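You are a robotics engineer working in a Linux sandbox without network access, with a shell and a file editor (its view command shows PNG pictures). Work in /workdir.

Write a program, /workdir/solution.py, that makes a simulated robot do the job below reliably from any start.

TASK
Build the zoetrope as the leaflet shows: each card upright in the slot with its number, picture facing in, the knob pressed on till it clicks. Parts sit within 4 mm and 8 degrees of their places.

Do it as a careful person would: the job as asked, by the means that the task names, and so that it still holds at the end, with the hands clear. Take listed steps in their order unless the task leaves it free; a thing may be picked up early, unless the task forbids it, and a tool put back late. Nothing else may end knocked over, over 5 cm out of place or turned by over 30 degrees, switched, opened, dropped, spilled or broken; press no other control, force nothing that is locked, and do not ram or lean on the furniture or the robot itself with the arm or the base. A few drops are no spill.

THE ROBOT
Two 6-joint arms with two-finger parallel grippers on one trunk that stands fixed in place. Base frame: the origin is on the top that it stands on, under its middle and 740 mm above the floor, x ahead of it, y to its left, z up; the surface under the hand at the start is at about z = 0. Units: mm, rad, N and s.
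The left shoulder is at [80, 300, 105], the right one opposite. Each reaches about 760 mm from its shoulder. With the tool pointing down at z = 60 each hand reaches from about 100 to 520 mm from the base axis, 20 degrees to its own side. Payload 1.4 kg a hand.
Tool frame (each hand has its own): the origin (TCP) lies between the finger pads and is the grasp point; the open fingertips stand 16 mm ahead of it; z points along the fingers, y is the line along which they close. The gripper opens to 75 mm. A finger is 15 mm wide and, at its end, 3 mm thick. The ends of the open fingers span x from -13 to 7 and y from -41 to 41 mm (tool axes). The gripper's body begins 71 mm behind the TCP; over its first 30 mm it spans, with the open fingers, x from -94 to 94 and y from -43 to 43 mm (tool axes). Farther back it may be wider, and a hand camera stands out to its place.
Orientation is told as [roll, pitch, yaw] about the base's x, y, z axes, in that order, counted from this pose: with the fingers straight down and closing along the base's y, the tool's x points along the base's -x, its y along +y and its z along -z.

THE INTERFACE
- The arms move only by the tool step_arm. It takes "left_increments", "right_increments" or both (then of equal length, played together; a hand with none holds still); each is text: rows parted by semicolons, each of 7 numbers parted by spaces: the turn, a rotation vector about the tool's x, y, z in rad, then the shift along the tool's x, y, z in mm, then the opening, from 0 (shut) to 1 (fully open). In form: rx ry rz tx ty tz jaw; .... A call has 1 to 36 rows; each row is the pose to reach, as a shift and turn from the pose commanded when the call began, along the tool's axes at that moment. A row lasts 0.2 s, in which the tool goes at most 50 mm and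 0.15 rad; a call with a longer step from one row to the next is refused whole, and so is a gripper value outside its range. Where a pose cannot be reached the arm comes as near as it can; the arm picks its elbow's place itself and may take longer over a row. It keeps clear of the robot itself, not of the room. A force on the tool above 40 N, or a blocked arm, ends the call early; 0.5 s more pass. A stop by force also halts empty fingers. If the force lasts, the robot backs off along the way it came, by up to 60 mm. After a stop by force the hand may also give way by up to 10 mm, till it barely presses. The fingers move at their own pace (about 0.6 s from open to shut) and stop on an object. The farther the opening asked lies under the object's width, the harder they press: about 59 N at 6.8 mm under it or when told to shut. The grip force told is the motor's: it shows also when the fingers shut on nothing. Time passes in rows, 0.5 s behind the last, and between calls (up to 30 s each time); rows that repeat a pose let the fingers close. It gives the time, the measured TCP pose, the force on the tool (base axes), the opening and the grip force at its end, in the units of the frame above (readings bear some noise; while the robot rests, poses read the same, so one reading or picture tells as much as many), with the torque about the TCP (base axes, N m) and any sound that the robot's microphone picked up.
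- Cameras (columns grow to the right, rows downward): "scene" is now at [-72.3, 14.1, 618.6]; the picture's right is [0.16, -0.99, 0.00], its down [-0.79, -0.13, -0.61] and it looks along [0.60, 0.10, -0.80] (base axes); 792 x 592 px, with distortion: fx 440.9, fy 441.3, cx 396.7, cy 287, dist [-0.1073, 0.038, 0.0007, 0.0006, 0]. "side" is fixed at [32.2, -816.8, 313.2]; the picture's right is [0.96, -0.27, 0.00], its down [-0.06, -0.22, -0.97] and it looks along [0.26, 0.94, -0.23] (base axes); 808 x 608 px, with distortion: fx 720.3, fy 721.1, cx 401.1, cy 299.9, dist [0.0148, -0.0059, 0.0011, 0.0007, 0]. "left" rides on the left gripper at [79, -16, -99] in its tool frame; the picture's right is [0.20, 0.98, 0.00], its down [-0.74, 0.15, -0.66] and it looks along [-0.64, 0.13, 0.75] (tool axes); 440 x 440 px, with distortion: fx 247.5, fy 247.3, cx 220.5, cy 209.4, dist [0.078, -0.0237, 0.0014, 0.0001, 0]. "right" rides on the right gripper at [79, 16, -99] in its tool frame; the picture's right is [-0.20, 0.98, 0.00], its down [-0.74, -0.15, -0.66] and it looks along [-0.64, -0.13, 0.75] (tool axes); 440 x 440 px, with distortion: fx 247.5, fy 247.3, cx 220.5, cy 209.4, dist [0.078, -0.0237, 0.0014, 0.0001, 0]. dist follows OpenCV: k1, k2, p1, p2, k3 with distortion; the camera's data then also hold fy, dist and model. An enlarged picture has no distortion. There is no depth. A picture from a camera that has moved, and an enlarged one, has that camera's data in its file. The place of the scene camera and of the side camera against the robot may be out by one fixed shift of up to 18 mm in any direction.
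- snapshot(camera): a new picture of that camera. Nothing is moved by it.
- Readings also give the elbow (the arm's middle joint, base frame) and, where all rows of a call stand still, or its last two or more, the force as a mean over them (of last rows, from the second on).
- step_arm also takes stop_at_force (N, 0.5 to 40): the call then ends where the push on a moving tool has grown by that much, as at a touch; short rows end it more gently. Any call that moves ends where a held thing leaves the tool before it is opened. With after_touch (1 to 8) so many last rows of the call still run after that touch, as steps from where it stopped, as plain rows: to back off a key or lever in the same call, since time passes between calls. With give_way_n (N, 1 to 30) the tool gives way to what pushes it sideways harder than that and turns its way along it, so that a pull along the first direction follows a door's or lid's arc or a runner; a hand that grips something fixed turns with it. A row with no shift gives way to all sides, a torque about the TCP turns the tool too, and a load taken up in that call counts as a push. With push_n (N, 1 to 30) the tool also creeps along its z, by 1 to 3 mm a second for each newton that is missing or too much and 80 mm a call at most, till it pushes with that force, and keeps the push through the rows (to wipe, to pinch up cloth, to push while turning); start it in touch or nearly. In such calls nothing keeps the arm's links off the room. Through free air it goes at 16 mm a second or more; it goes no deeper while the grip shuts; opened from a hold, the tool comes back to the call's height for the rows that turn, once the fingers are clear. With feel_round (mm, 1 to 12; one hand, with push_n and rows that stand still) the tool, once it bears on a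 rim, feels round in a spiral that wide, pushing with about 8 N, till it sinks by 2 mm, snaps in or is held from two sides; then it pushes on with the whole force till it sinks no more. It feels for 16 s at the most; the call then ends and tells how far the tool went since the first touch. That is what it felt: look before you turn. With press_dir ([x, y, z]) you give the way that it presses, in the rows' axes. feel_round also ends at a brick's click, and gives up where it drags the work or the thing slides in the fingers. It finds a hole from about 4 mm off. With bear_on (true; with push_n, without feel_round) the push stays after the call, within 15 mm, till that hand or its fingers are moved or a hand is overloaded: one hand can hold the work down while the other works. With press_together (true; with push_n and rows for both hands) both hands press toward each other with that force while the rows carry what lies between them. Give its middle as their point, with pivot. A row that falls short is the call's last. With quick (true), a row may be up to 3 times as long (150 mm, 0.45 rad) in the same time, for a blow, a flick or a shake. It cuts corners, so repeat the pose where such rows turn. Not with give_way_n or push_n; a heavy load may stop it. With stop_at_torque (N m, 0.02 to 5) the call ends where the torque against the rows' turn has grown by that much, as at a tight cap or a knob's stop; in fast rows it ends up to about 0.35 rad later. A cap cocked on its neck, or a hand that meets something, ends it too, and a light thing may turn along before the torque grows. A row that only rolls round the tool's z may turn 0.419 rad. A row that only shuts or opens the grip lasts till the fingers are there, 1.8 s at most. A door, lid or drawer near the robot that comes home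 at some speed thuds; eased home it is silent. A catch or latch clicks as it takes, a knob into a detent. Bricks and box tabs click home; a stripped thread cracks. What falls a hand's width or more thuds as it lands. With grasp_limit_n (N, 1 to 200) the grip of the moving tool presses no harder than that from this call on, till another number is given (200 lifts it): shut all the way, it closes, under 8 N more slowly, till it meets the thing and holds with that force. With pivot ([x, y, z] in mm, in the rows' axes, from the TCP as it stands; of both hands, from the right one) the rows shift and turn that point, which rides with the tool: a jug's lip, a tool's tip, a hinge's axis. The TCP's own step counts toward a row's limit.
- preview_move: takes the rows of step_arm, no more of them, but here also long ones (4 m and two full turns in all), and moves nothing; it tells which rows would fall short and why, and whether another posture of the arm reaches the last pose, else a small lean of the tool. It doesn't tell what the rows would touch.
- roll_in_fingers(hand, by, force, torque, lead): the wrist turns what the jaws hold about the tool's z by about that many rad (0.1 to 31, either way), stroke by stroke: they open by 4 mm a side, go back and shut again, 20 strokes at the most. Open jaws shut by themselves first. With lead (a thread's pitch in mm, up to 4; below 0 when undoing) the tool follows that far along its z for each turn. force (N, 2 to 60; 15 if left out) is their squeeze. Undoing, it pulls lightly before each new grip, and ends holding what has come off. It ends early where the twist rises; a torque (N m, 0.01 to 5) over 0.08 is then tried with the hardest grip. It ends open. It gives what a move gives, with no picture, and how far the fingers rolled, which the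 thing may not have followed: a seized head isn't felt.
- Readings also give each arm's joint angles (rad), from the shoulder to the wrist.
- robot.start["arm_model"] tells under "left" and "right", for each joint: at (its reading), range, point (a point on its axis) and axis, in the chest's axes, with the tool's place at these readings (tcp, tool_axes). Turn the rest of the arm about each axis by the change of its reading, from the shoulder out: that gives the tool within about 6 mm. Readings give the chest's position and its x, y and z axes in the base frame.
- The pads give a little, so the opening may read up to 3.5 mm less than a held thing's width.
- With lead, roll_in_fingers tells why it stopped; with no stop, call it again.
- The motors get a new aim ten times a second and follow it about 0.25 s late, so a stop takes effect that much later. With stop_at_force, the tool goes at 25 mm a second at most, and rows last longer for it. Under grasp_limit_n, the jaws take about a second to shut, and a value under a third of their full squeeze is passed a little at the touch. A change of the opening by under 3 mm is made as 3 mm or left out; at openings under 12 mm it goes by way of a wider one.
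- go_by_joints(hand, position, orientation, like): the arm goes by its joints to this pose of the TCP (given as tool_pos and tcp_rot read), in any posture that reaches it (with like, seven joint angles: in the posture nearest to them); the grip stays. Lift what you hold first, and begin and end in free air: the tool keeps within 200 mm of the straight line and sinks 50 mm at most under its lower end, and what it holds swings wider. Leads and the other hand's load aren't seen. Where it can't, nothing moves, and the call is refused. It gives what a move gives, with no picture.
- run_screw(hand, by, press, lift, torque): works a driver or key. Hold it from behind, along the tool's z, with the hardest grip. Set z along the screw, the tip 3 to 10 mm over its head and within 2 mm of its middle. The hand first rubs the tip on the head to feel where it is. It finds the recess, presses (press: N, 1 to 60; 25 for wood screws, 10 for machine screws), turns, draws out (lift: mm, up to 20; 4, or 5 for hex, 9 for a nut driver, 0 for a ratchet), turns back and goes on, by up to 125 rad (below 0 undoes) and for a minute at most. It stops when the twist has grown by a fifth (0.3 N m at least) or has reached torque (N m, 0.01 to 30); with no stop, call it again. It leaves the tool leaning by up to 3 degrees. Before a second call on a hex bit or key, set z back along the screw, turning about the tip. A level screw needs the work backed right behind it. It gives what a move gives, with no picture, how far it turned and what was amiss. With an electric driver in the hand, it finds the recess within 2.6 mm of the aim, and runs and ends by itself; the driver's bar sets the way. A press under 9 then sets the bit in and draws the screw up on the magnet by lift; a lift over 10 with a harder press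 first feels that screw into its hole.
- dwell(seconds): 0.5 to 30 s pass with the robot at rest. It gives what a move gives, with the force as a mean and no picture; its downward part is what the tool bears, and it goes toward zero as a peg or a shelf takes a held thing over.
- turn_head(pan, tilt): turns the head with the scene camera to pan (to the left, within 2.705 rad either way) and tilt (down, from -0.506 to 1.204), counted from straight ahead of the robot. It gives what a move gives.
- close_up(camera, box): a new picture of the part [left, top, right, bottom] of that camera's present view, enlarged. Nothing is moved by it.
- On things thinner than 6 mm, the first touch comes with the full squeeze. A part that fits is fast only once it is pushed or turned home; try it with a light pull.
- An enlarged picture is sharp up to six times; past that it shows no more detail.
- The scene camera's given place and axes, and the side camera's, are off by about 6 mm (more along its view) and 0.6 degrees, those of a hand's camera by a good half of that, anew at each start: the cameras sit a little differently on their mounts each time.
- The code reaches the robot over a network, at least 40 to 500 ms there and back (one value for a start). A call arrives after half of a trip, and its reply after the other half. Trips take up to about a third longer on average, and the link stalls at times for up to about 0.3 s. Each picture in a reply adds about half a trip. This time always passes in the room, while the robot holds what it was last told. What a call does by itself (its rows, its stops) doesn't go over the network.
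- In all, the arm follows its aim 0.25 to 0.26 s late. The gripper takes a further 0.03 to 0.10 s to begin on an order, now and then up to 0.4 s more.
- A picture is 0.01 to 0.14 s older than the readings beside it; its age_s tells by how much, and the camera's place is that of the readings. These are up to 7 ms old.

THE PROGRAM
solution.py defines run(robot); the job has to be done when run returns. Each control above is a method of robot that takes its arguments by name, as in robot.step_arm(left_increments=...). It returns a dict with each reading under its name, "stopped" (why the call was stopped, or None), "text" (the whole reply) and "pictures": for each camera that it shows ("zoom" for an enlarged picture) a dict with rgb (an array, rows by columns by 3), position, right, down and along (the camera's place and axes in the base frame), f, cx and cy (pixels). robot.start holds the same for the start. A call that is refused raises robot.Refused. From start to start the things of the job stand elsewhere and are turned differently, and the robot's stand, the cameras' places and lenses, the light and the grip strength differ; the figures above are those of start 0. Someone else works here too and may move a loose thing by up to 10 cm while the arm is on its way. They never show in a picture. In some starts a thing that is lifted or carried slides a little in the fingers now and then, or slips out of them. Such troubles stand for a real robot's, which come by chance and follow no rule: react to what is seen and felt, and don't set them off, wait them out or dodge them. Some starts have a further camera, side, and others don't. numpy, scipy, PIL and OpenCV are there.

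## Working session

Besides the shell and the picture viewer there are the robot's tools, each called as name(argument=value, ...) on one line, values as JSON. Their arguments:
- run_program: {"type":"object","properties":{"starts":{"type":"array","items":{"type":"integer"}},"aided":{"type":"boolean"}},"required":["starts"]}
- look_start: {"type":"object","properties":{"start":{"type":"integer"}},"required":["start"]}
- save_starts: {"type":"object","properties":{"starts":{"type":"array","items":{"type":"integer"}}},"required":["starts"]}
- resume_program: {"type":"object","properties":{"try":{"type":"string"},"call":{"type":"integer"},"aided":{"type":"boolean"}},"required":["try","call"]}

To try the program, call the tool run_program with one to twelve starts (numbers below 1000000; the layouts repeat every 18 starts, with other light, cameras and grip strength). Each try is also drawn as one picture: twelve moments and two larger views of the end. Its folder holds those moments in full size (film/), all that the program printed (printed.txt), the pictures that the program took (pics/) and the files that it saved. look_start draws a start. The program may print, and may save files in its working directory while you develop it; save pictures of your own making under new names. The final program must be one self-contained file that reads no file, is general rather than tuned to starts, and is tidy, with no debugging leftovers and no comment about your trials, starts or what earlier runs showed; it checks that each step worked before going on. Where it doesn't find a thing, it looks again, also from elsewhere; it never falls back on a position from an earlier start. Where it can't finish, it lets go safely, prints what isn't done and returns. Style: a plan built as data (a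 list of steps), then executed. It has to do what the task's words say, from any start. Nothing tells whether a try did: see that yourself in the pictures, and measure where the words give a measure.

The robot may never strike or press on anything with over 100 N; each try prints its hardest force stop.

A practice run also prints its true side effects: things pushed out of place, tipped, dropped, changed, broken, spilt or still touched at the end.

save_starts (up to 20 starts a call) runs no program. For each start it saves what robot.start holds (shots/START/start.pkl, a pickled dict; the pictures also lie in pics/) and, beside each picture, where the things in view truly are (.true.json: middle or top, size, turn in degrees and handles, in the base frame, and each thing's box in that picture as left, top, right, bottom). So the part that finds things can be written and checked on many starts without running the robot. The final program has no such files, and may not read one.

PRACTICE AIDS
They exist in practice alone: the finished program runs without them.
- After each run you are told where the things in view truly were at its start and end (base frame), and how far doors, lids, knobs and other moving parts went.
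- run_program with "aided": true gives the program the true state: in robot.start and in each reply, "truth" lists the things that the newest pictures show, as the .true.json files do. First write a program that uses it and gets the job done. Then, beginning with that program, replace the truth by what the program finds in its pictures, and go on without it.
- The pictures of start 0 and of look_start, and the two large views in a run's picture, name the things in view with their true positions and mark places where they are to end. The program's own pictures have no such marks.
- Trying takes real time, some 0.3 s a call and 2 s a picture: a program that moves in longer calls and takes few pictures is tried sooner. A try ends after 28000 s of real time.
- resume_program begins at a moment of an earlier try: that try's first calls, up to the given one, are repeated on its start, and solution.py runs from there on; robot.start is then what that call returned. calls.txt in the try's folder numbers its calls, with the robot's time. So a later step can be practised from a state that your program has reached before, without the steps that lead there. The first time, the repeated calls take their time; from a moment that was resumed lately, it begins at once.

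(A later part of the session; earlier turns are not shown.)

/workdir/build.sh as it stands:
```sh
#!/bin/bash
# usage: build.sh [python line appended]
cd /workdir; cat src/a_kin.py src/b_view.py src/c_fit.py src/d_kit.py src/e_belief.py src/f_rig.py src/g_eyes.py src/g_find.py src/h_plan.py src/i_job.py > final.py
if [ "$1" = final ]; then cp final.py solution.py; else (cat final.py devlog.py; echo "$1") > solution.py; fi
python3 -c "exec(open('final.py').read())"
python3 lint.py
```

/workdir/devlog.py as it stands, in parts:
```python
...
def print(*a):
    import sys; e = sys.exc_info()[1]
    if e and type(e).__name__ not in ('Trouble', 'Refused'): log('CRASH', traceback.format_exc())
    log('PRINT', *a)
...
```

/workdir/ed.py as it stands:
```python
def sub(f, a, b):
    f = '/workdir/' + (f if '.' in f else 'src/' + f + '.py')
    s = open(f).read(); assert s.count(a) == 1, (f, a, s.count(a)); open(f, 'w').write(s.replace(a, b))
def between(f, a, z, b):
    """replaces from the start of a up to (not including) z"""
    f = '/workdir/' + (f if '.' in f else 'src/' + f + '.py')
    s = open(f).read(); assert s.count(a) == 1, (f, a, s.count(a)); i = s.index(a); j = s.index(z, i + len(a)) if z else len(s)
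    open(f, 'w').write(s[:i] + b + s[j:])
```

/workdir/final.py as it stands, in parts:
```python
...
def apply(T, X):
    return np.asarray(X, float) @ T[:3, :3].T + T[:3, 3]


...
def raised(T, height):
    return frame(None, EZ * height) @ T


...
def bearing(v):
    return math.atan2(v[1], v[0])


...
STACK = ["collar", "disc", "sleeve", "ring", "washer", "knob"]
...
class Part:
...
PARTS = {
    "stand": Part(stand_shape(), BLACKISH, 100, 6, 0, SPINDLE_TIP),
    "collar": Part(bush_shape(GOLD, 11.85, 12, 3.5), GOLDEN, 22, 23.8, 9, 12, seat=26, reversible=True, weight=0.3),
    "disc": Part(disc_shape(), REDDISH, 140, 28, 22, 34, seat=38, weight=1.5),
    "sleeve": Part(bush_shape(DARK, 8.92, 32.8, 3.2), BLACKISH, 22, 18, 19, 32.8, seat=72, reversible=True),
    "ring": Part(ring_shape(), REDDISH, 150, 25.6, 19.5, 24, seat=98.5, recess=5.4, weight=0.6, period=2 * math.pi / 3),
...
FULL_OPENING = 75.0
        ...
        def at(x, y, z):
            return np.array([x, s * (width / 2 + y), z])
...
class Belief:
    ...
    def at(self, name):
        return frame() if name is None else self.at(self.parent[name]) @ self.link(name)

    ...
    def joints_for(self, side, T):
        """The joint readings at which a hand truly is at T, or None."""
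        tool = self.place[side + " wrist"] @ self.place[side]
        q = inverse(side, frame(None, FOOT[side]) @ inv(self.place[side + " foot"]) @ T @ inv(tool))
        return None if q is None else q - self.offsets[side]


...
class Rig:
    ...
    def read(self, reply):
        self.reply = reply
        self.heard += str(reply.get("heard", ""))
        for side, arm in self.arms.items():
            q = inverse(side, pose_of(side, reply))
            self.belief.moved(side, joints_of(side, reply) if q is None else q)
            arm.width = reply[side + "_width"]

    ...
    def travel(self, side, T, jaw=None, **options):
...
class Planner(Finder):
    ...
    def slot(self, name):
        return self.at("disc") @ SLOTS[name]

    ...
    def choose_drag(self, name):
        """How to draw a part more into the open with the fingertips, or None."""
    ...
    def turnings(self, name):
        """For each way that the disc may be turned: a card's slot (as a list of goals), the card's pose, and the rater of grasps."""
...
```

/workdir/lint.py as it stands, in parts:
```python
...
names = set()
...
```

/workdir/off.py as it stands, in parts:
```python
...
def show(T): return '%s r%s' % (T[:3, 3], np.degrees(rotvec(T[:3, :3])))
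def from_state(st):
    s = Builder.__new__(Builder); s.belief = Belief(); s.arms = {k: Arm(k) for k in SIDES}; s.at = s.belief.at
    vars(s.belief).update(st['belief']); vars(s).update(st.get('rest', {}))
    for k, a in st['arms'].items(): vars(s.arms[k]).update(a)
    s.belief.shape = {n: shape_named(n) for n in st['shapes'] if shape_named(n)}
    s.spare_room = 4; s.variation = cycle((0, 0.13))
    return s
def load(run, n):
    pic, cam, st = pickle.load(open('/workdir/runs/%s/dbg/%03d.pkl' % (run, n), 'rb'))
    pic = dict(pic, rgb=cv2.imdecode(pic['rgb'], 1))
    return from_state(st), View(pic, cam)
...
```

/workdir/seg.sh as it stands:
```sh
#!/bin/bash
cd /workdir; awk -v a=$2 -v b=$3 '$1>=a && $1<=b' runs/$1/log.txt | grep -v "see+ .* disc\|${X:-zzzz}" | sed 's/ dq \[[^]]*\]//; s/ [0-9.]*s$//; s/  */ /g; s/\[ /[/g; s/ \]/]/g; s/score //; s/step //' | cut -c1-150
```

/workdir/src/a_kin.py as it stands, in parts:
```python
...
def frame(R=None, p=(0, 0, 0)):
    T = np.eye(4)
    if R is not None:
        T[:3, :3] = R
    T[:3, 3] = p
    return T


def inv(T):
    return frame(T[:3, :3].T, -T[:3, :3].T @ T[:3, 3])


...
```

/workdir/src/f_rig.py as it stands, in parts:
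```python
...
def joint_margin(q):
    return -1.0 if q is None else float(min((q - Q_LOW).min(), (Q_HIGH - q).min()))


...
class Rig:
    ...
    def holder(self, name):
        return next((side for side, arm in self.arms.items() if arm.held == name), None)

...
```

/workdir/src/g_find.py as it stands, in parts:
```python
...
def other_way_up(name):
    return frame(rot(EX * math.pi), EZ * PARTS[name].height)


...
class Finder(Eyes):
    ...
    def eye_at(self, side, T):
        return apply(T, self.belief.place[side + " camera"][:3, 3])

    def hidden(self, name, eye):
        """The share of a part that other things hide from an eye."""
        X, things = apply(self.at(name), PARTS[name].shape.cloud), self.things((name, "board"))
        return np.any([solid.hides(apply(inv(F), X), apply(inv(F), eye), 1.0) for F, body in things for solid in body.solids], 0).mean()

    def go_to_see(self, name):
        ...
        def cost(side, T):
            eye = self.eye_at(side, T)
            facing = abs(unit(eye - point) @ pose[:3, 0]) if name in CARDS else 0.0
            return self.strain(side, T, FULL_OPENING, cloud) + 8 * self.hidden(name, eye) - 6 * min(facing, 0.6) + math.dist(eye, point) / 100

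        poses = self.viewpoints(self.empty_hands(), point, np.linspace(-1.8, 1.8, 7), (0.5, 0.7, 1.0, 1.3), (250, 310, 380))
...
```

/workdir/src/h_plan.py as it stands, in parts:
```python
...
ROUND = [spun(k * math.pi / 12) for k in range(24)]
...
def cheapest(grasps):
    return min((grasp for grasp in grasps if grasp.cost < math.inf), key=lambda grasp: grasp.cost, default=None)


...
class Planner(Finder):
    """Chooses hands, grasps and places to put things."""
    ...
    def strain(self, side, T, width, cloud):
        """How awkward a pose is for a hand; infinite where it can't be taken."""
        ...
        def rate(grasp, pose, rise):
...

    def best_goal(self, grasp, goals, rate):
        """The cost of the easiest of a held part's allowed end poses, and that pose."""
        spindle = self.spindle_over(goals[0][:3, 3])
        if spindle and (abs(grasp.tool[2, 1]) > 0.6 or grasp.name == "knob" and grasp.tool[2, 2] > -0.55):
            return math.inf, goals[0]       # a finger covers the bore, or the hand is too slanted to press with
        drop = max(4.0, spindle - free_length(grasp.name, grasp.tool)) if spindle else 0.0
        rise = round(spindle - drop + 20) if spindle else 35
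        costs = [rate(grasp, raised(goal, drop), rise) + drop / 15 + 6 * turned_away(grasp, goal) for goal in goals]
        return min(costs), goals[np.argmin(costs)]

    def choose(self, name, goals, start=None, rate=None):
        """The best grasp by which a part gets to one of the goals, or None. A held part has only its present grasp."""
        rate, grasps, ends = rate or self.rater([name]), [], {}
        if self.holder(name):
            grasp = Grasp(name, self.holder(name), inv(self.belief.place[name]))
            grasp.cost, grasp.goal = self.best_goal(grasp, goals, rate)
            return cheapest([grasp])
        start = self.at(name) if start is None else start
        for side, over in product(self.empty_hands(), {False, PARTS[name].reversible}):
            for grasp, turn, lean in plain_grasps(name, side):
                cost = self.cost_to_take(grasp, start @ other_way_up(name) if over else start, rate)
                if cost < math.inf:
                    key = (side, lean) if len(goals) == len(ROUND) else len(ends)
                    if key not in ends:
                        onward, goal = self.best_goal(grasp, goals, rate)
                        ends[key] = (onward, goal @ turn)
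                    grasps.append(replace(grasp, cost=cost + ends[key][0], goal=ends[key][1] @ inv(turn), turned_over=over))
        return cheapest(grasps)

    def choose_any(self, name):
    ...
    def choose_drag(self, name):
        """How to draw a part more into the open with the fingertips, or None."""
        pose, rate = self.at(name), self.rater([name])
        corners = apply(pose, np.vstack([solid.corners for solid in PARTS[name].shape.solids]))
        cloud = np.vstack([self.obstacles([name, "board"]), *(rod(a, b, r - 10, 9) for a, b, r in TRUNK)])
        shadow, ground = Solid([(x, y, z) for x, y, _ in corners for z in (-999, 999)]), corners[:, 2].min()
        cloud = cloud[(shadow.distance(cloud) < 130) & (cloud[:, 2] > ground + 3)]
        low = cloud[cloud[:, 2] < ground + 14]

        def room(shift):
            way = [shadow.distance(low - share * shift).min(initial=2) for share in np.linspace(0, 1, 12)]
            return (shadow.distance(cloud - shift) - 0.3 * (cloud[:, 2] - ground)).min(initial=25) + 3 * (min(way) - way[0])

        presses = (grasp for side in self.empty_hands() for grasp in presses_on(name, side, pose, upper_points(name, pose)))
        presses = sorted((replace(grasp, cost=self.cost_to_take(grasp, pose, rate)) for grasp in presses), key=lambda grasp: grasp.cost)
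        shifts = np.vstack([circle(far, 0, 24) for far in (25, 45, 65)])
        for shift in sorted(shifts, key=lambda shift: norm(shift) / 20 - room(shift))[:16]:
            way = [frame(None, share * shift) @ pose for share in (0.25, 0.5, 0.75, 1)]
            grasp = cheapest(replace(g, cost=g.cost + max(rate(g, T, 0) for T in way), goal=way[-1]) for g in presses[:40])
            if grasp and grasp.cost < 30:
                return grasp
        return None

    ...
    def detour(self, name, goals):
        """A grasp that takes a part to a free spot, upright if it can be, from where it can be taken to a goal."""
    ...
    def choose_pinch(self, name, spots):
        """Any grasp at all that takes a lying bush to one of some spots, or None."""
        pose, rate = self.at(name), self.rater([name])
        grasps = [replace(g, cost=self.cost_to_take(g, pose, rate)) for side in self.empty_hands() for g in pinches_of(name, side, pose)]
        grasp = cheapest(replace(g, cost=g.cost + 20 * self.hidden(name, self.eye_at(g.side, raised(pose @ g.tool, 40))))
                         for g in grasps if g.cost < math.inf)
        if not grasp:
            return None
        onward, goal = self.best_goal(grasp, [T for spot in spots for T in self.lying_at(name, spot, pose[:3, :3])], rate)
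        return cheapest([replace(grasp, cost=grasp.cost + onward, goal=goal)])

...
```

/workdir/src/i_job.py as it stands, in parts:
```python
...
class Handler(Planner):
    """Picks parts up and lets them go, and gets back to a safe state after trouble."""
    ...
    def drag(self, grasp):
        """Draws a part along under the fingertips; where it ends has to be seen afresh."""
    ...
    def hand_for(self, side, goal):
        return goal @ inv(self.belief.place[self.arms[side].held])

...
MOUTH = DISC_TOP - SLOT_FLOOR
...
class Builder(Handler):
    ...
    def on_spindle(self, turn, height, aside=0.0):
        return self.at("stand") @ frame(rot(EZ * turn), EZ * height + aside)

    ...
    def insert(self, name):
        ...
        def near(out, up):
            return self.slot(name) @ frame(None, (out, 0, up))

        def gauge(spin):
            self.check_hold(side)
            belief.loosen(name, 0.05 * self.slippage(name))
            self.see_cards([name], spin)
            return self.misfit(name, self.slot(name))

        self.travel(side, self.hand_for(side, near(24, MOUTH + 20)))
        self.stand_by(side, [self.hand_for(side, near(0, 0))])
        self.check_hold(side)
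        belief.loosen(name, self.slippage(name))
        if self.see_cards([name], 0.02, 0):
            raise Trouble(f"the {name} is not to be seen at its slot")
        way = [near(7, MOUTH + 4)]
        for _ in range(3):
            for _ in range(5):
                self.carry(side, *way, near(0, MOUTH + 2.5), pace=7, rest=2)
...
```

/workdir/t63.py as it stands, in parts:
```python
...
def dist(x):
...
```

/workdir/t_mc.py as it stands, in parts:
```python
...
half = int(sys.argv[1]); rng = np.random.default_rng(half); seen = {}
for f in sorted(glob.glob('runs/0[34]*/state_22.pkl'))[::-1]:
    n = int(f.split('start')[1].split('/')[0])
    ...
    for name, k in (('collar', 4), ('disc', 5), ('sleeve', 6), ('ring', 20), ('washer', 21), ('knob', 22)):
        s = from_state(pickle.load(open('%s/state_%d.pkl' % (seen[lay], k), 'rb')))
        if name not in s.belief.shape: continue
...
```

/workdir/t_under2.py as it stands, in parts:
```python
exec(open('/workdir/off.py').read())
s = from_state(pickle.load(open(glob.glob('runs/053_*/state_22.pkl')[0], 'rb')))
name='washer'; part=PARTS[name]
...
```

```bash
cd /workdir && python3 - <<'E'
from ed import sub
sub('src/g_find.py', '''    def hidden(self, name, eye):
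        """The share of a part that other things hide from an eye."""
        X, things = apply(self.at(name), PARTS[name].shape.cloud), self.things((name, "board"))
''', '''    def hidden(self, name, pose, eye):
        """The share of a part at a pose that other things hide from an eye."""
        X, things = apply(pose, PARTS[name].shape.cloud), self.things((name, "board"))
''')
sub('src/g_find.py', '''            return self.strain(side, T, FULL_OPENING, cloud) + 8 * self.hidden(name, eye) - 6 * min(facing, 0.6) + math.dist(eye, point) / 100
''', '''            poor_view = 8 * self.hidden(name, pose, eye) - 6 * min(facing, 0.6) + math.dist(eye, point) / 100
            return self.strain(side, T, FULL_OPENING, cloud) + poor_view
''')
sub('src/h_plan.py', '''    def best_goal(self, grasp, goals, rate):
''', '''    def clearest(self, grasps, pose):
        """The cheapest of some grasps, counting in how much of a small part is hidden from the hand's camera."""
        rated = []
        for grasp in sorted(grasps, key=lambda grasp: grasp.cost):
            if grasp.cost >= min((rival.cost for rival in rated), default=math.inf):
                break
            name, hidden = grasp.name, 0.0
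            if name in STACK and PARTS[name].patch < 50:
                T = (pose @ other_way_up(name) if grasp.turned_over else pose) @ grasp.tool
                hidden = self.hidden(name, pose, self.eye_at(grasp.side, raised(T, 30)))
            rated.append(replace(grasp, cost=grasp.cost + 20 * max(hidden - 0.25, 0) if hidden < 0.8 else math.inf))
        return cheapest(rated)

    def best_goal(self, grasp, goals, rate):
''')
sub('src/h_plan.py', '''turned_over=over))
        return cheapest(grasps)
''', '''turned_over=over))
        return self.clearest(grasps, start)
''')
sub('src/h_plan.py', '''            grasp = cheapest(replace(g, cost=g.cost + max(rate(g, T, 0) for T in way), goal=way[-1]) for g in presses[:40])
''', '''            grasp = self.clearest((replace(g, cost=g.cost + max(rate(g, T, 0) for T in way), goal=way[-1]) for g in presses[:40]), pose)
''')
sub('src/h_plan.py', '''        grasp = cheapest(replace(g, cost=g.cost + 20 * self.hidden(name, self.eye_at(g.side, raised(pose @ g.tool, 40))))
                         for g in grasps if g.cost < math.inf)
''', '''        grasp = self.clearest(grasps, pose)
''')
E
./build.sh "RESUME='/workdir/runs/038_start1818/state_21.pkl'; FIRST=22; LAST=22; under('washer', 95)"
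cat > t_nom.py <<'E'
exec(open('/workdir/off.py').read())
seen = {}
for f in sorted(glob.glob('runs/0[34]*/state_22.pkl'))[::-1]:
    n = int(f.split('start')[1].split('/')[0])
    if os.path.exists(f.replace('state_22', 'state_4')): seen.setdefault(n % 18, os.path.dirname(f))
new=Planner.clearest
for lay in sorted(seen)[int(sys.argv[1])::2]:
    out=[]
    for name, k in (('collar', 4), ('sleeve', 6), ('washer', 21), ('knob', 22)):
        s = from_state(pickle.load(open('%s/state_%d.pkl' % (seen[lay], k), 'rb')))
        if name not in s.belief.shape: continue
        goals = [s.on_spindle(bearing(t[:3, 0]), PARTS[name].seat) for t in ROUND]; r=[]
        for fn in (lambda s,g,p: cheapest(g), new):
            Planner.clearest=fn; t=time.time()
            g = s.choose(name, goals) or s.detour(name, goals)
            r.append('%s/%.0fs'%(g and '%.1f'%g.cost, time.time()-t))
        out.append(name+' '+' '.join(r))
    print(lay, ' | '.join(out), flush=True)
E
python3 t_nom.py 0 > n0.txt & python3 t_nom.py 1 > n1.txt; wait; cat n0.txt n1.txt
```

```text
unused: [] lines 2769 longest 152
0 collar 6.5/1s 6.5/1s | sleeve 4.3/0s 4.3/0s | washer 5.2/1s 5.2/1s | knob 4.9/1s 4.9/1s
2 collar 6.8/1s 6.8/1s | sleeve 4.6/0s 4.6/0s | washer 5.6/1s 5.6/1s | knob 5.1/1s 5.1/0s
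4 collar 7.8/1s 7.8/1s | sleeve 4.5/0s 4.5/0s | washer 5.3/1s 5.3/1s | knob 4.7/1s 4.7/1s
6 collar 7.2/1s 7.2/1s | sleeve 6.0/0s 6.0/0s | washer 4.7/1s 4.7/1s | knob 5.8/0s 5.8/0s
8 collar 6.3/1s 6.3/1s | sleeve 4.3/0s 4.3/0s | washer 5.4/1s 5.4/1s | knob 4.9/1s 4.9/1s
10 collar 8.1/1s 8.1/1s | sleeve 4.5/0s 4.5/0s | washer 5.2/1s 5.2/1s | knob None/1s None/1s
12 collar 8.3/0s 8.3/0s | sleeve 4.4/0s 4.4/0s | washer 5.3/1s 5.3/1s | knob 4.9/1s 4.9/1s
14 collar 6.7/1s 6.7/1s | sleeve 12.5/4s 12.5/4s | washer 5.4/1s 5.4/1s | knob 5.0/1s 5.0/1s
16 collar 7.6/1s 7.6/1s | sleeve 4.3/0s 4.3/0s | washer 5.4/1s 5.4/1s | knob 6.4/0s 6.4/0s
1 collar 6.2/1s 6.2/1s | sleeve 4.5/0s 4.5/0s | washer 5.2/1s 5.2/1s | knob 4.5/1s 4.5/1s
3 collar 7.7/1s 7.7/1s | sleeve 4.3/0s 4.3/0s | washer 5.4/1s 5.4/1s | knob 6.3/1s 6.3/1s
5 collar 7.2/1s 7.2/1s | sleeve 4.4/0s 4.4/0s | washer 5.3/1s 5.3/1s | knob 4.8/1s 4.8/1s
7 collar 7.5/1s 7.5/1s | sleeve 4.5/0s 4.5/0s | washer 5.6/1s 5.6/1s | knob 9.5/0s 9.5/0s
9 collar 7.0/1s 7.0/1s | sleeve 4.6/0s 4.6/0s | washer 5.5/1s 5.5/1s | knob 4.8/1s 4.8/1s
11 collar 6.9/1s 6.9/1s | sleeve 11.2/4s 11.2/4s | washer 5.4/1s 5.4/1s | knob 4.6/1s 4.6/1s
13 collar 9.5/1s 9.5/1s | sleeve 4.6/1s 4.6/1s | washer 5.1/1s 5.1/1s | knob 4.8/1s 4.8/1s
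15 collar 6.6/1s 6.6/1s | sleeve 4.3/1s 4.3/1s | washer 5.3/1s 5.3/1s | knob 4.7/1s 4.7/1s
17 collar 6.1/1s 6.1/1s | sleeve 4.9/0s 4.9/0s | washer 5.0/1s 5.0/1s | knob 4.6/1s 4.6/1s
```

resume_program(try="038_start1818", call=568)

```text
start 1818: the program ran to its end; ended at 753 s after 65 calls; force stops 0; side effects: none; picture: runs/061_start1818/film.png
truly, at the start (base frame, mm): bearing collar middle [144.0, 96.0, 6.0], turned -127.0 degrees; slotted disc middle [237.0, 359.0, 27.0], turned 148.0 degrees; spacer sleeve middle [509.0, 364.0, 26.0], turned 141.0 degrees; picture card middle [260.0, -105.0, 41.0], turned -90.0 degrees; picture card middle [260.0, -177.0, 41.0], turned -90.0 degrees; picture card middle [260.0, -249.0, 41.0], turned -90.0 degrees; picture card middle [260.0, -321.0, 41.0], turned -90.0 degrees; picture card middle [355.0, -105.0, 41.0], turned -90.0 degrees; picture card middle [355.0, -177.0, 41.0], turned -90.0 degrees; picture card middle [355.0, -249.0, 41.0], turned -90.0 degrees; picture card middle [355.0, -321.0, 41.0], turned -90.0 degrees; picture card middle [450.0, -105.0, 41.0], turned -90.0 degrees; picture card middle [450.0, -177.0, 41.0], turned -90.0 degrees; picture card middle [450.0, -249.0, 41.0], turned -90.0 degrees; picture card middle [450.0, -321.0, 41.0], turned -90.0 degrees; top ring middle [435.0, 220.0, 22.0], turned -90.0 degrees
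truly, at the end (base frame, mm): slotted disc middle [360.0, 30.0, 65.0], turned 140.0 degrees; spacer sleeve middle [360.0, 30.0, 98.0], turned 177.0 degrees; picture card middle [404.0, 82.0, 83.0], turned -40.0 degrees; picture card middle [297.0, 6.0, 83.0], turned 110.0 degrees; picture card middle [412.0, -14.0, 83.0], turned -130.0 degrees; picture card middle [308.0, 74.0, 83.0], turned 50.0 degrees; picture card middle [349.0, -37.0, 83.0], turned 170.0 degrees; picture card middle [337.0, 94.0, 83.0], turned 20.0 degrees; picture card middle [427.0, 18.0, 83.0], turned -100.0 degrees; picture card middle [317.0, -22.0, 83.0], turned 140.0 degrees; picture card middle [384.0, -34.0, 83.0], turned -160.0 degrees; picture card middle [295.0, 41.0, 83.0], turned 80.0 degrees; picture card middle [424.0, 53.0, 83.0], turned -70.0 degrees; picture card middle [372.0, 97.0, 83.0], turned -10.0 degrees; top ring middle [360.0, 30.0, 120.0], turned -102.0 degrees; thrust washer middle [360.0, 30.0, 136.0], turned -43.0 degrees
```

```bash
cd /workdir && grep "FOUND\|PICK\|DRAG\|PRINT\|CLOSER\|PUTDOWN\| grip\|CRASH" runs/061_*/log.txt | cut -c1-200 | head -40; grep -c "DRAG card" runs/0[2345]*/log.txt | grep -v ":0"
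```

```text
568 PICK washer left  cost 5.5 lean 0 at [250.5 142.3  11.9] q [-0.5  0.   2.2  0.9 -0.   1.1] to [336.2 160.3  10.1] [-0.3  0.3  1.9  0.9  0.   1.2]
573  grip left 0 -> 18.7 34.2
575 PUTDOWN left washer [336.2 160.3  10.1]
580  grip left 31.7 -> 31.3 0.1
598 PRINT put the washer on the spindle: the washer was pushed under on purpose
599  grip left 13.7 -> 13.7 0.0
603 REFOUND left 0.86 washer [338.8 154.8  14.1] tilt 0 yaw -0
603 PICK washer left  cost 7.0 lean 30 at [338.4 154.8  10.2] q [-0.4  0.   2.2  0.6 -0.4 -0.8] to [358.7  32.3 132.7] [-0.7  0.1  1.6  0.8 -0.   0. ]
611  grip left 0 -> 18.7 35.2
626  grip left 31.7 -> 31.7 0.0
runs/034_start85/log.txt:9
runs/035_start2017/log.txt:1
```

```bash
cd /workdir && for r in 034_start85 035_start2017; do echo $r; tail -1 runs/$r/solution.py | cut -c1-200; grep "REFOUND\|DRAG\|PRINT\|PUTDOWN\|CRASH\|MEET\|edges" runs/$r/log.txt | cut -c1-170 | head -24; done; grep -l "DRAG card" runs/*/log.txt
```

```text
034_start85

222 PRINT stand card 3 in its slot: the right arm stopped: stopped in row 7 (right hand): the held thing left the tool; the commanded pose is now the measured one
239 REFOUND scene 0.30 card 3 [ 330.2 -186.8   26.4] tilt 90 yaw 176
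252 REFOUND scene 0.30 card 3 [ 329.1 -185.9   26.5] tilt 90 yaw 176
293 REFOUND scene 0.32 card 3 [ 329.5 -189.4   26.7] tilt 90 yaw 176
305 PRINT stand card 3 in its slot: the card 3 is nowhere to be seen
314 REFOUND scene 0.30 card 3 [ 329.1 -186.6   26.9] tilt 90 yaw 176
324 REFOUND scene 0.30 card 3 [ 329.  -186.7   26.9] tilt 90 yaw 176
363 REFOUND scene 0.31 card 3 [ 329.4 -190.    26.9] tilt 90 yaw 176
375 REFOUND scene 0.29 card 3 [ 328.1 -186.7   26.8] tilt 90 yaw 176
378 PRINT stand card 3 in its slot: the card 3 is nowhere to be seen
385 REFOUND right 0.26 card 3 [ 331.3 -182.5   39.9] tilt 157 yaw 177
401 REFOUND scene 0.30 card 3 [ 329.3 -186.2   26.5] tilt 90 yaw 176
417 REFOUND right 0.93 card 3 [ 330.3 -186.1   26.7] tilt 90 yaw -4
423 DRAG card 3 right cost 3.7 at [ 6.3 -1.8 34.2] by [ 17.7 -17.7   0. ] tool z [ 0.3  0.1 -1. ]
427 PRINT stand card 3 in its slot: the card 3 is not where it was
438 REFOUND right 0.31 card 3 [ 325.8 -182.7   12.3] tilt 90 yaw 157
441 REFOUND right 0.70 card 3 [ 326.1 -181.6   11.8] tilt 91 yaw -78
444 DRAG card 3 right cost 7.1 at [-3.3 -5.8 31. ] by [24.1  6.5  0. ] tool z [ 0.3 -0.  -1. ]
461 REFOUND right 0.31 card 3 [ 326.5 -182.5   12.1] tilt 90 yaw -63
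464 REFOUND right 0.70 card 3 [ 326.9 -181.8   12.1] tilt 91 yaw -84
467 DRAG card 3 right cost 9.3 at [-3.2 -5.  28.1] by [24.1  6.5  0. ] tool z [ 0.3 -0.1 -1. ]
491 REFOUND scene 0.32 card 3 [ 325.7 -182.9   12.4] tilt 90 yaw -90
495 REFOUND right 0.70 card 3 [ 327.5 -181.8   12.2] tilt 91 yaw -83
500 DRAG card 3 right cost 10.4 at [-1.5  0.  31. ] by [ 21.7 -12.5   0. ] tool z [ 0.  0. -1.]
035_start2017

 76 PRINT put the disc on the spindle: the left arm stopped: stopped in row 5 (left hand): the held thing left the tool; the commanded pose is now the measured one
 82 REFOUND scene 0.71 disc [324.2 372.1  26.5] tilt 0 yaw -19
241 PRINT stand card 4 in its slot: the right arm stopped: stopped in row 8 (right hand): the held thing left the tool; the commanded pose is now the measured one
248 REFOUND right 0.83 card 4 [ 283.9 -359.3   18.5] tilt 90 yaw 62
251 PICK card 4 right edges cost 5.9 lean 90 at [ 311.3 -375.    19.6] q [-0.3  0.2  2.1  0.9 -0.  -0.2] to [ 311.3 -375.    79.6] [-0.3  0.1  1.9  1.2 -0.  -0.2]
263 MEET card 4 ('left', np.float64(11.6), '[ 243.6 -168.1  159.4] r[-34.7 -86.  -45.5]') 1s
265 PRINT stand card 4 in its slot: the right arm stopped: stopped in row 12 (right hand): the held thing left the tool; the commanded pose is now the measured one
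288 REFOUND scene 0.29 card 4 [ 261.3 -178.2   43.6] tilt 161 yaw -134
310 REFOUND right 0.84 card 4 [ 266.1 -188.1   26.9] tilt 90 yaw 45
323 PRINT stand card 4 in its slot: the card 4 was missed
351 REFOUND scene 0.30 card 4 [ 267.1 -184.3   38.2] tilt 115 yaw 42
354 REFOUND right 0.85 card 4 [ 265.3 -189.9   26.9] tilt 90 yaw 41
359 DRAG card 4 right cost 7.0 at [-1.5 -0.  20. ] by [-65.   0.   0.] tool z [-0.  0. -1.]
363 PRINT stand card 4 in its slot: the card 4 is not where it was
370 REFOUND right 0.90 card 4 [ 259.9 -191.2   12.2] tilt 90 yaw -65
373 PICK card 4 right edges cost 11.4 lean 90 at [ 288.4 -203.7   12.4] q [ 0.3  0.1  2.1  0.9  0.  -0.7] to [ 288.4 -203.7   72.4] [ 0.3  0.   2.   1.1  0.  -0.7]
384 MEET card 4 ('left', np.float64(12.0), '[ 246.4 -156.7  250.2] r[-94.3  -5.4  55.8]') 1s
385 PRINT stand card 4 in its slot: the right arm has no clear way
386 PUTDOWN right card 4 [148.   -9.3   2.3]
656 PICK card 4 right edges cost 5.4 lean 90 at [147.  -10.4   2.9] q [ 1.2  0.3  1.9  0.9  0.  -0.2] to [147.  -10.4  62.9] [ 1.2  0.2  1.8  1.1  0.  -0.2]
669 MEET card 4 ('left', np.float64(12.3), '[ 250.7 -161.2  250.3] r[-93.9  -7.2  55.6]') 1s
682 PRINT see that all the cards stand upright in their slots: the fingers don't get round the card 4 that way
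688 MEET card 4 ('left', np.float64(13.8), '[ 245.7 -165.3  154.1] r[-97.4  17.8  77. ]') 1s
703 PRINT see that all the cards stand upright in their slots: the fingers don't get round the card 4 that way
runs/034_start85/log.txt
runs/035_start2017/log.txt
```

```bash
cd /workdir && cp -r src bak/src_061 && ./build.sh "DROPS.update({'card 2':0.1,'card 3':0.25,'card 6':0.15,'card 7':0.3,'card 9':0.1,'card 11':0.2})"
```

```text
unused: [] lines 2769 longest 152
```

run_program(starts=[85,2017,1818,3046])

```text
start 85: the program ran to its end; ended at 1574 s after 910 calls; force stops 0; side effects: none; picture: runs/062_start85/film.png
truly, at the start (base frame, mm): bearing collar middle [35.0, 153.0, 6.0], turned -59.0 degrees; slotted disc middle [231.0, 365.0, 27.0], turned 63.0 degrees; spacer sleeve middle [403.0, 302.0, 26.0], turned 20.0 degrees; picture card middle [210.0, -155.0, 41.0], turned -90.0 degrees; picture card middle [210.0, -227.0, 41.0], turned -90.0 degrees; picture card middle [210.0, -299.0, 41.0], turned -90.0 degrees; picture card middle [210.0, -371.0, 41.0], turned -90.0 degrees; picture card middle [305.0, -155.0, 41.0], turned -90.0 degrees; picture card middle [305.0, -227.0, 41.0], turned -90.0 degrees; picture card middle [305.0, -299.0, 41.0], turned -90.0 degrees; picture card middle [305.0, -371.0, 41.0], turned -90.0 degrees; picture card middle [400.0, -155.0, 41.0], turned -90.0 degrees; picture card middle [400.0, -227.0, 41.0], turned -90.0 degrees; picture card middle [400.0, -299.0, 41.0], turned -90.0 degrees; picture card middle [400.0, -371.0, 41.0], turned -90.0 degrees; top ring middle [385.0, 170.0, 22.0], turned -90.0 degrees
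truly, at the end (base frame, mm): bearing collar middle [310.0, -20.0, 42.0], turned 75.0 degrees; slotted disc middle [310.0, -20.0, 65.0], turned -123.0 degrees; spacer sleeve middle [310.0, -20.0, 98.0], turned -119.0 degrees; picture card middle [253.0, 17.0, 83.0], turned 57.0 degrees; picture card middle [341.0, -81.0, 83.0], turned -153.0 degrees; picture card middle [347.0, 37.0, 83.0], turned -33.0 degrees; picture card middle [273.0, -77.0, 83.0], turned 147.0 degrees; picture card middle [378.0, -24.0, 83.0], turned -93.0 degrees; picture card middle [249.0, -51.0, 83.0], turned 117.0 degrees; picture card middle [313.0, 48.0, 83.0], turned -3.0 degrees; picture card middle [367.0, -57.0, 83.0], turned -123.0 degrees; picture card middle [371.0, 10.0, 83.0], turned -63.0 degrees; picture card middle [306.0, -88.0, 83.0], turned 177.0 degrees; picture card middle [279.0, 41.0, 83.0], turned 27.0 degrees; picture card middle [242.0, -16.0, 83.0], turned 87.0 degrees; top ring middle [310.0, -20.0, 120.0], turned -123.0 degrees

start 2017: the program ran to its end; ended at 1783 s after 1103 calls; force stops 0; side effects: none; picture: runs/062_start2017/film.png
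truly, at the start (base frame, mm): bearing collar middle [242.0, 44.0, 16.0], turned 61.0 degrees; slotted disc middle [312.0, 370.0, 27.0], turned -18.0 degrees; spacer sleeve middle [464.0, 371.0, 26.0], turned 66.0 degrees; picture card middle [260.0, -155.0, 41.0], turned -90.0 degrees; picture card middle [260.0, -227.0, 41.0], turned -90.0 degrees; picture card middle [260.0, -299.0, 41.0], turned -90.0 degrees; picture card middle [260.0, -371.0, 41.0], turned -90.0 degrees; picture card middle [355.0, -155.0, 41.0], turned -90.0 degrees; picture card middle [355.0, -227.0, 41.0], turned -90.0 degrees; picture card middle [355.0, -299.0, 41.0], turned -90.0 degrees; picture card middle [355.0, -371.0, 41.0], turned -90.0 degrees; picture card middle [450.0, -155.0, 41.0], turned -90.0 degrees; picture card middle [450.0, -227.0, 41.0], turned -90.0 degrees; picture card middle [450.0, -299.0, 41.0], turned -90.0 degrees; picture card middle [450.0, -371.0, 41.0], turned -90.0 degrees; top ring middle [435.0, 170.0, 22.0], turned -90.0 degrees
truly, at the end (base frame, mm): bearing collar middle [360.0, -19.0, 42.0], turned 34.0 degrees; slotted disc middle [361.0, -20.0, 65.0], turned -36.0 degrees; spacer sleeve middle [360.0, -20.0, 98.0], turned 75.0 degrees; picture card middle [320.0, -75.0, 83.0], turned 143.0 degrees; picture card middle [423.0, 7.0, 83.0], turned -66.0 degrees; picture card middle [306.0, 20.0, 83.0], turned 54.0 degrees; picture card middle [415.0, -60.0, 83.0], turned -126.0 degrees; picture card middle [368.0, 48.0, 83.0], turned -6.0 degrees; picture card middle [388.0, -82.0, 83.0], turned -157.0 degrees; picture card middle [293.0, -12.0, 83.0], turned 84.0 degrees; picture card middle [401.0, 35.0, 83.0], turned -36.0 degrees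; picture card middle [334.0, 43.0, 83.0], turned 23.0 degrees; picture card middle [428.0, -27.0, 83.0], turned -96.0 degrees; picture card middle [298.0, -47.0, 83.0], turned 114.0 degrees; picture card middle [353.0, -88.0, 83.0], turned 173.0 degrees; top ring middle [360.0, -19.0, 120.0], turned -156.0 degrees

start 1818: the program ran to its end; ended at 1625 s after 979 calls; force stops 0; side effects: none; picture: runs/062_start1818/film.png
truly, at the start (base frame, mm): bearing collar middle [144.0, 96.0, 6.0], turned -127.0 degrees; slotted disc middle [237.0, 359.0, 27.0], turned 148.0 degrees; spacer sleeve middle [509.0, 364.0, 26.0], turned 141.0 degrees; picture card middle [260.0, -105.0, 41.0], turned -90.0 degrees; picture card middle [260.0, -177.0, 41.0], turned -90.0 degrees; picture card middle [260.0, -249.0, 41.0], turned -90.0 degrees; picture card middle [260.0, -321.0, 41.0], turned -90.0 degrees; picture card middle [355.0, -105.0, 41.0], turned -90.0 degrees; picture card middle [355.0, -177.0, 41.0], turned -90.0 degrees; picture card middle [355.0, -249.0, 41.0], turned -90.0 degrees; picture card middle [355.0, -321.0, 41.0], turned -90.0 degrees; picture card middle [450.0, -105.0, 41.0], turned -90.0 degrees; picture card middle [450.0, -177.0, 41.0], turned -90.0 degrees; picture card middle [450.0, -249.0, 41.0], turned -90.0 degrees; picture card middle [450.0, -321.0, 41.0], turned -90.0 degrees; top ring middle [435.0, 220.0, 22.0], turned -90.0 degrees
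truly, at the end (base frame, mm): bearing collar middle [360.0, 30.0, 42.0], turned -173.0 degrees; slotted disc middle [360.0, 30.0, 65.0], turned -120.0 degrees; spacer sleeve middle [360.0, 30.0, 98.0], turned -77.0 degrees; picture card middle [301.0, 64.0, 83.0], turned 60.0 degrees; picture card middle [394.0, -29.0, 83.0], turned -150.0 degrees; picture card middle [394.0, 89.0, 83.0], turned -30.0 degrees; picture card middle [326.0, -29.0, 83.0], turned 150.0 degrees; picture card middle [428.0, 30.0, 83.0], turned -90.0 degrees; picture card middle [301.0, -4.0, 83.0], turned 120.0 degrees; picture card middle [360.0, 98.0, 83.0], turned -1.0 degrees; picture card middle [418.0, -4.0, 83.0], turned -120.0 degrees; picture card middle [419.0, 64.0, 83.0], turned -60.0 degrees; picture card middle [359.0, -38.0, 83.0], turned 180.0 degrees; picture card middle [326.0, 89.0, 83.0], turned 30.0 degrees; picture card middle [292.0, 31.0, 83.0], turned 90.0 degrees; top ring middle [360.0, 30.0, 120.0], turned -120.0 degrees

start 3046: the program ran to its end; ended at 1907 s after 961 calls; force stops 0; side effects: none; picture: runs/062_start3046/film.png
truly, at the start (base frame, mm): bearing collar middle [189.0, 160.0, 11.0], turned 60.0 degrees; slotted disc middle [232.0, 353.0, 27.0], turned 60.0 degrees; spacer sleeve middle [507.0, 365.0, 26.0], turned 132.0 degrees; picture card middle [260.0, -105.0, 41.0], turned -90.0 degrees; picture card middle [260.0, -177.0, 41.0], turned -90.0 degrees; picture card middle [260.0, -249.0, 41.0], turned -90.0 degrees; picture card middle [260.0, -321.0, 41.0], turned -90.0 degrees; picture card middle [355.0, -105.0, 41.0], turned -90.0 degrees; picture card middle [355.0, -177.0, 41.0], turned -90.0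 degrees; picture card middle [355.0, -249.0, 41.0], turned -90.0 degrees; picture card middle [355.0, -321.0, 41.0], turned -90.0 degrees; picture card middle [450.0, -105.0, 41.0], turned -90.0 degrees; picture card middle [450.0, -177.0, 41.0], turned -90.0 degrees; picture card middle [450.0, -249.0, 41.0], turned -90.0 degrees; picture card middle [450.0, -321.0, 41.0], turned -90.0 degrees; top ring middle [435.0, 220.0, 22.0], turned -90.0 degrees
truly, at the end (base frame, mm): bearing collar middle [361.0, 30.0, 42.0], turned 152.0 degrees; slotted disc middle [360.0, 30.0, 65.0], turned -161.0 degrees; spacer sleeve middle [360.0, 30.0, 98.0], turned -35.0 degrees; picture card middle [338.0, 94.0, 83.0], turned 19.0 degrees; picture card middle [347.0, -37.0, 83.0], turned 169.0 degrees; picture card middle [424.0, 53.0, 83.0], turned -71.0 degrees; picture card middle [296.0, 8.0, 83.0], turned 109.0 degrees; picture card middle [412.0, -14.0, 83.0], turned -130.0 degrees; picture card middle [293.0, 43.0, 83.0], turned 79.0 degrees; picture card middle [405.0, 82.0, 83.0], turned -41.0 degrees; picture card middle [383.0, -34.0, 83.0], turned -161.0 degrees; picture card middle [427.0, 18.0, 83.0], turned -101.0 degrees; picture card middle [316.0, -21.0, 83.0], turned 139.0 degrees; picture card middle [373.0, 97.0, 83.0], turned -11.0 degrees; picture card middle [309.0, 75.0, 83.0], turned 49.0 degrees; top ring middle [360.0, 30.0, 120.0], turned -161.0 degrees
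```

```bash
cd /workdir && for r in runs/062_*; do echo "== $r"; grep "DRAG\|PRINT\|CRASH\|PUTDOWN" $r/log.txt | cut -c1-170; done
```

```text
== runs/062_start1818
179 PRINT stand card 2 in its slot: dropped on purpose
275 PRINT stand card 3 in its slot: dropped on purpose
397 PRINT stand card 6 in its slot: dropped on purpose
493 PRINT stand card 7 in its slot: dropped on purpose
628 PRINT stand card 9 in its slot: dropped on purpose
762 PRINT stand card 11 in its slot: dropped on purpose
== runs/062_start2017
172 PRINT stand card 2 in its slot: dropped on purpose
213 PRINT stand card 3 in its slot: dropped on purpose
235 PRINT stand card 3 in its slot: the card 3 was missed
365 PRINT stand card 6 in its slot: dropped on purpose
468 PRINT stand card 7 in its slot: dropped on purpose
606 PRINT stand card 9 in its slot: dropped on purpose
706 PRINT stand card 10 in its slot: the right arm stopped: stopped in row 11 (right hand): the held thing left the tool; the commanded pose is now the measured one
752 PRINT stand card 10 in its slot: the left arm can't reach
755 PRINT stand card 10 in its slot: the left arm can't reach
769 PRINT stand card 10 in its slot: the left arm can't reach
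772 PRINT stand card 10 in its slot: the left arm can't reach
772 PUTDOWN left card 10 [115.7  26.9  12.1]
792 PRINT stand card 11 in its slot: dropped on purpose
915 PRINT see that all the cards stand upright in their slots: the card 10 was missed
== runs/062_start3046
179 PRINT stand card 2 in its slot: dropped on purpose
302 PRINT stand card 3 in its slot: dropped on purpose
420 PRINT stand card 6 in its slot: dropped on purpose
509 PRINT stand card 7 in its slot: dropped on purpose
635 PRINT stand card 9 in its slot: dropped on purpose
767 PRINT stand card 11 in its slot: dropped on purpose
== runs/062_start85
169 PRINT stand card 2 in its slot: dropped on purpose
273 PRINT stand card 3 in its slot: dropped on purpose
292 PRINT stand card 3 in its slot: the card 3 is not where it was
408 PRINT stand card 6 in its slot: dropped on purpose
486 PRINT stand card 7 in its slot: dropped on purpose
590 PRINT stand card 9 in its slot: dropped on purpose
702 PRINT stand card 11 in its slot: dropped on purpose
```

```bash
cd /workdir && ./seg.sh 062_start2017 724 773 | grep -v "see" | head -50
```

```text
724 drive left by [8.7 -174.2 -44.] short [-2.4 2.1 0.7] F [-1.2, 4.0, -1.7] w 74.9
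725 drive right by [104.3 37.4 -19.5] short [-2.1 0.6 -2.7] F [-6.2, 0.9, -2.0] w 40.0
727 drive right by [-2.5 2.7 -32.] short [4.1 -1.1 -2.2] F [-4.4, -1.0, 5.9] w 40.0
729 drive right by [4.6 -0.5 -2.6] short [4.3 -0.4 -3.] F [-7.1, -1.1, 2.3] w 40.0
731 drive right by [4.6 -0.6 -2.8] short [4.6 -0.8 -2.8] F [-1.2, -0.7, 4.7] w 40.0
733 drive right by [4.6 -0.6 -2.8] short [4.6 0.4 -2.8] F [2.8, 0.4, 6.7] w 40.0
735 drive right by [4.7 -0.4 -5.4] short [6.3 -0.6 -3.5] F [2.1, -0.2, 10.5] w 40.0
736 grip right 0 -> 31.4 9.8
737 drive right by [0.2 -0.1 30.] short [0.3 -0.1 1.5] F [4.3, -1.0, 0.2] w 31.4
738 in hand [-1.3 0. -6.6] r[0.1 -1.7 0.2]
738 MEET card 10 ('left', np.float64(12.3), '[260.7 -164.4 154.6] r[3.5 -93.3 -40.7]')
739 drive left by [-94.2 599.4 82.] short [2. 0.1 -1.7] F [-0.9, -3.9, -4.0] w 74.9
740 drive right by [-196.6 176. 114.4] short [1. -0.7 0.4] F [2.7, -0.7, 1.9] w 31.4
744 drive left by [64.8 -740. -71.] short [-0.1 0.3 4.3] F [0.4, 3.7, 1.3] w 18.9
746 drive left by [13.4 -30.8 -5.4] short [-2.4 -1.2 -0.1] F [0.3, 3.4, 1.5] w 18.9
748 grip left 0 -> 2.2 50.7
749 grip right 44.4 -> 44.5 0.1
750 drive right by [-6.6 -17.7 35.] short [-3.4 1. -0.2] F [1.7, 2.1, 1.3] w 44.5
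751 drive right by [-91. -458.4 37.1] short [0.6 -1.1 1.1] F [-0.2, 3.9, -3.3] w 44.5
752 drive right by [152.2 412.2 -59.6] short [-0.6 -0.7 -0.2] F [0.7, 0.2, 0.0] w 74.9
752 PRINT stand card 10 in its slot: the left arm can't reach
755 skew card 8 0.15 [0.1 -0.2 0.4] r[0.1 0.2 0.2]
755 skew card 9 0.19 [0.1 -0. 0.5] r[-0.2 0.2 0.2]
755 PRINT stand card 10 in its slot: the left arm can't reach
755 REORIENT
756 drive right by [-153. -415.9 59.8] short [-0.8 0.3 -0.2] F [-1.6, 2.1, -0.8] w 74.9
758 drive left by [-79.6 768.3 79.4] short [-0.8 1.1 -3.1] F [-1.6, -3.7, -4.1] w 2.2
765 drive right by [72. 506.2 -48.4] short [0. -1. 0.6] F [2.6, 0.7, -0.8] w 74.9
766 REORIENTED [360.5 -21.8 10.9] r[0. 0.1 -0.1]
769 skew card 8 0.18 [0. 0.2 0.5] r[0.2 0.4 0.7]
769 skew card 9 0.21 [0. 0.1 0.5] r[-0.3 0.3 -0.2]
769 PRINT stand card 10 in its slot: the left arm can't reach
772 skew card 8 0.12 [0. 0.2 0.3] r[0.2 0.5 0.7]
772 skew card 9 0.16 [0. 0.1 0.4] r[-0.4 0.4 -0.2]
772 PRINT stand card 10 in its slot: the left arm can't reach
772 SAVED 17 real 2437 sim 1227 cpu 214
772 PUTDOWN left card 10 [115.7 26.9 12.1]
773 drive right by [-73.8 -507.6 51.] short [1.8 0.6 -1.8] F [-0.3, 1.9, 0.0] w 74.9
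```

```bash
cd /workdir && grep -n "def travel" -A14 src/f_rig.py | head -40; grep -n "def joint_margin" -A4 src/a_kin.py; cat > t_r.py <<'E'
exec(open('/workdir/off.py').read())
s, v = load('062_start2017', 755)
name='card 10'; side=s.holder(name); print(side, show(inv(s.belief.place[name])))
for out,up in ((0,0),(0,35),(0,30),(12,30),(24,30)):
    q=s.belief.joints_for(side, s.hand_for(side, s.slot(name)@frame(None,(out,0,up)))); print(out,up,q if q is None else q.round(2).tolist(), joint_margin(q))
print([g and round(g.cost,1) for g in (s.choose(name,*c) for c in s.turnings(name))])
E
python3 t_r.py | sed 's/np.float64//g'
```

```text
237:    def travel(self, side, T, jaw=None, **options):
238-        goal = self.belief.joints_for(side, T)
239-        if joint_margin(goal) < -0.1:
240-            raise Trouble(f"the {side} arm can't reach")
241-        goal = np.clip(goal, Q_LOW + 0.02, Q_HIGH - 0.02)
242-        crowded = not self.arms[other(side)].held and gap(self.arm_bodies(side, goal), points_of(self.arm_bodies(other(side)))) < 35
243-        path = not crowded and self.route(side, goal, jaw)
244-        if not path and T is not PARKED[side]:
245-            self.park(other(side))
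246-            path = self.route(side, goal, jaw)
247-        if not path:
248-            raise Trouble(f"the {side} arm has no clear way")
249-        self.drive(side, path, jaw=jaw, **options)
250-
251:    def travel_to_best(self, poses, cost):
252-        """Takes an open hand to the cheapest of some (hand, pose). Gives that hand."""
253-        costs = [cost(*pose) for pose in poses]
254-        if min(costs, default=math.inf) == math.inf:
255-            raise Trouble("there is no room for a hand to look from")
256-        side, T = poses[np.argmin(costs)]
257-        self.travel(side, T, FULL_OPENING)
258-        return side
259-
260-    def park(self, side, **options):
261-        if stride(PARKED[side], self.at(side)) > 40:
262-            self.travel(side, PARKED[side], **options)
left [ 0.1  9.3 58.2] r[100.7 101.  -41.8]
0 0 [-0.58, 0.75, 0.93, 1.2, -0.72, -1.18] 0.3309599737925657
0 35 [-0.58, 0.81, 0.69, 1.39, -0.72, -1.18] 0.1475187546293908
0 30 [-0.58, 0.79, 0.73, 1.36, -0.72, -1.18] 0.17786516959473264
12 30 [-0.57, 0.91, 0.53, 1.46, -0.72, -1.19] 0.07726656398694587
24 30 None -1.0
[(6.7), (3.8), (3.0), (2.5), (2.3), (2.3), (2.5), (2.9), (3.7), (5.2), None, None, None, None, None, None, None, None, None, None, None, None, None, None]
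```

```bash
cd /workdir && python3 - <<'E'
from ed import sub
sub('src/i_job.py', '''        self.travel(side, self.hand_for(side, near(24, MOUTH + 20)))
''', '''        outside = [self.hand_for(side, near(out, MOUTH + 20)) for out in (24, 12, 4)]
        self.travel(side, next((T for T in outside if joint_margin(belief.joints_for(side, T)) > -0.1), outside[-1]))
''')
E
cat >> devlog.py <<'E'
def force_drag(names):
    old = Handler.pick_or_drag
    def forced(s, name, grasp):
        if name in names and s.belief.parent[name] == 'board':
            names.remove(name); g = s.choose_drag(name)
            if g: return s.drag(g)
        return old(s, name, grasp)
    Handler.pick_or_drag = forced
E
grep SAVED runs/062_start1818/log.txt | head -12
./build.sh "RESUME='/workdir/runs/062_start1818/state_8.pkl'; FIRST=9; LAST=11; DROPS.update({'card 2':0.1,'card 3':0.2,'card 4':0.12}); force_drag(['card 2','card 3','card 4'])"
```

```text
  8 SAVED 0 real 12 sim 11 cpu 1
 12 SAVED 1 real 16 sim 11 cpu 1
 25 SAVED 2 real 31 sim 11 cpu 4
 35 SAVED 3 real 44 sim 11 cpu 7
 39 SAVED 4 real 55 sim 33 cpu 8
 64 SAVED 5 real 109 sim 67 cpu 10
 94 SAVED 6 real 170 sim 102 cpu 14
120 SAVED 7 real 221 sim 131 cpu 16
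172 SAVED 8 real 350 sim 200 cpu 24
256 SAVED 9 real 659 sim 354 cpu 60
330 SAVED 10 real 957 sim 504 cpu 109
366 SAVED 11 real 1038 sim 542 cpu 115
unused: [] lines 2770 longest 152
```

resume_program(try="062_start1818", call=172)

```text
start 1818: the program ran to its end; ended at 808 s after 305 calls; force stops 0; side effects: none; picture: runs/063_start1818/film.png
truly, at the start (base frame, mm): bearing collar middle [144.0, 96.0, 6.0], turned -127.0 degrees; slotted disc middle [237.0, 359.0, 27.0], turned 148.0 degrees; spacer sleeve middle [509.0, 364.0, 26.0], turned 141.0 degrees; picture card middle [260.0, -105.0, 41.0], turned -90.0 degrees; picture card middle [260.0, -177.0, 41.0], turned -90.0 degrees; picture card middle [260.0, -249.0, 41.0], turned -90.0 degrees; picture card middle [260.0, -321.0, 41.0], turned -90.0 degrees; picture card middle [355.0, -105.0, 41.0], turned -90.0 degrees; picture card middle [355.0, -177.0, 41.0], turned -90.0 degrees; picture card middle [355.0, -249.0, 41.0], turned -90.0 degrees; picture card middle [355.0, -321.0, 41.0], turned -90.0 degrees; picture card middle [450.0, -105.0, 41.0], turned -90.0 degrees; picture card middle [450.0, -177.0, 41.0], turned -90.0 degrees; picture card middle [450.0, -249.0, 41.0], turned -90.0 degrees; picture card middle [450.0, -321.0, 41.0], turned -90.0 degrees; top ring middle [435.0, 220.0, 22.0], turned -90.0 degrees
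truly, at the end (base frame, mm): bearing collar middle [360.0, 30.0, 42.0], turned -171.0 degrees; slotted disc middle [360.0, 30.0, 65.0], turned 89.0 degrees; spacer sleeve middle [360.0, 30.0, 98.0], turned 125.0 degrees; picture card middle [260.0, -105.0, 41.0], turned -90.0 degrees; picture card middle [302.0, 65.0, 83.0], turned 59.0 degrees; picture card middle [260.0, -249.0, 41.0], turned -90.0 degrees; picture card middle [361.0, 98.0, 83.0], turned -1.0 degrees; picture card middle [355.0, -105.0, 41.0], turned -90.0 degrees; picture card middle [355.0, -177.0, 41.0], turned -90.0 degrees; picture card middle [355.0, -249.0, 41.0], turned -90.0 degrees; picture card middle [292.0, 31.0, 83.0], turned 89.0 degrees; picture card middle [450.0, -105.0, 41.0], turned -90.0 degrees; picture card middle [327.0, 89.0, 83.0], turned 29.0 degrees; picture card middle [450.0, -249.0, 41.0], turned -90.0 degrees; picture card middle [450.0, -321.0, 41.0], turned -90.0 degrees; top ring middle [435.0, 220.0, 22.0], turned -90.0 degrees
```

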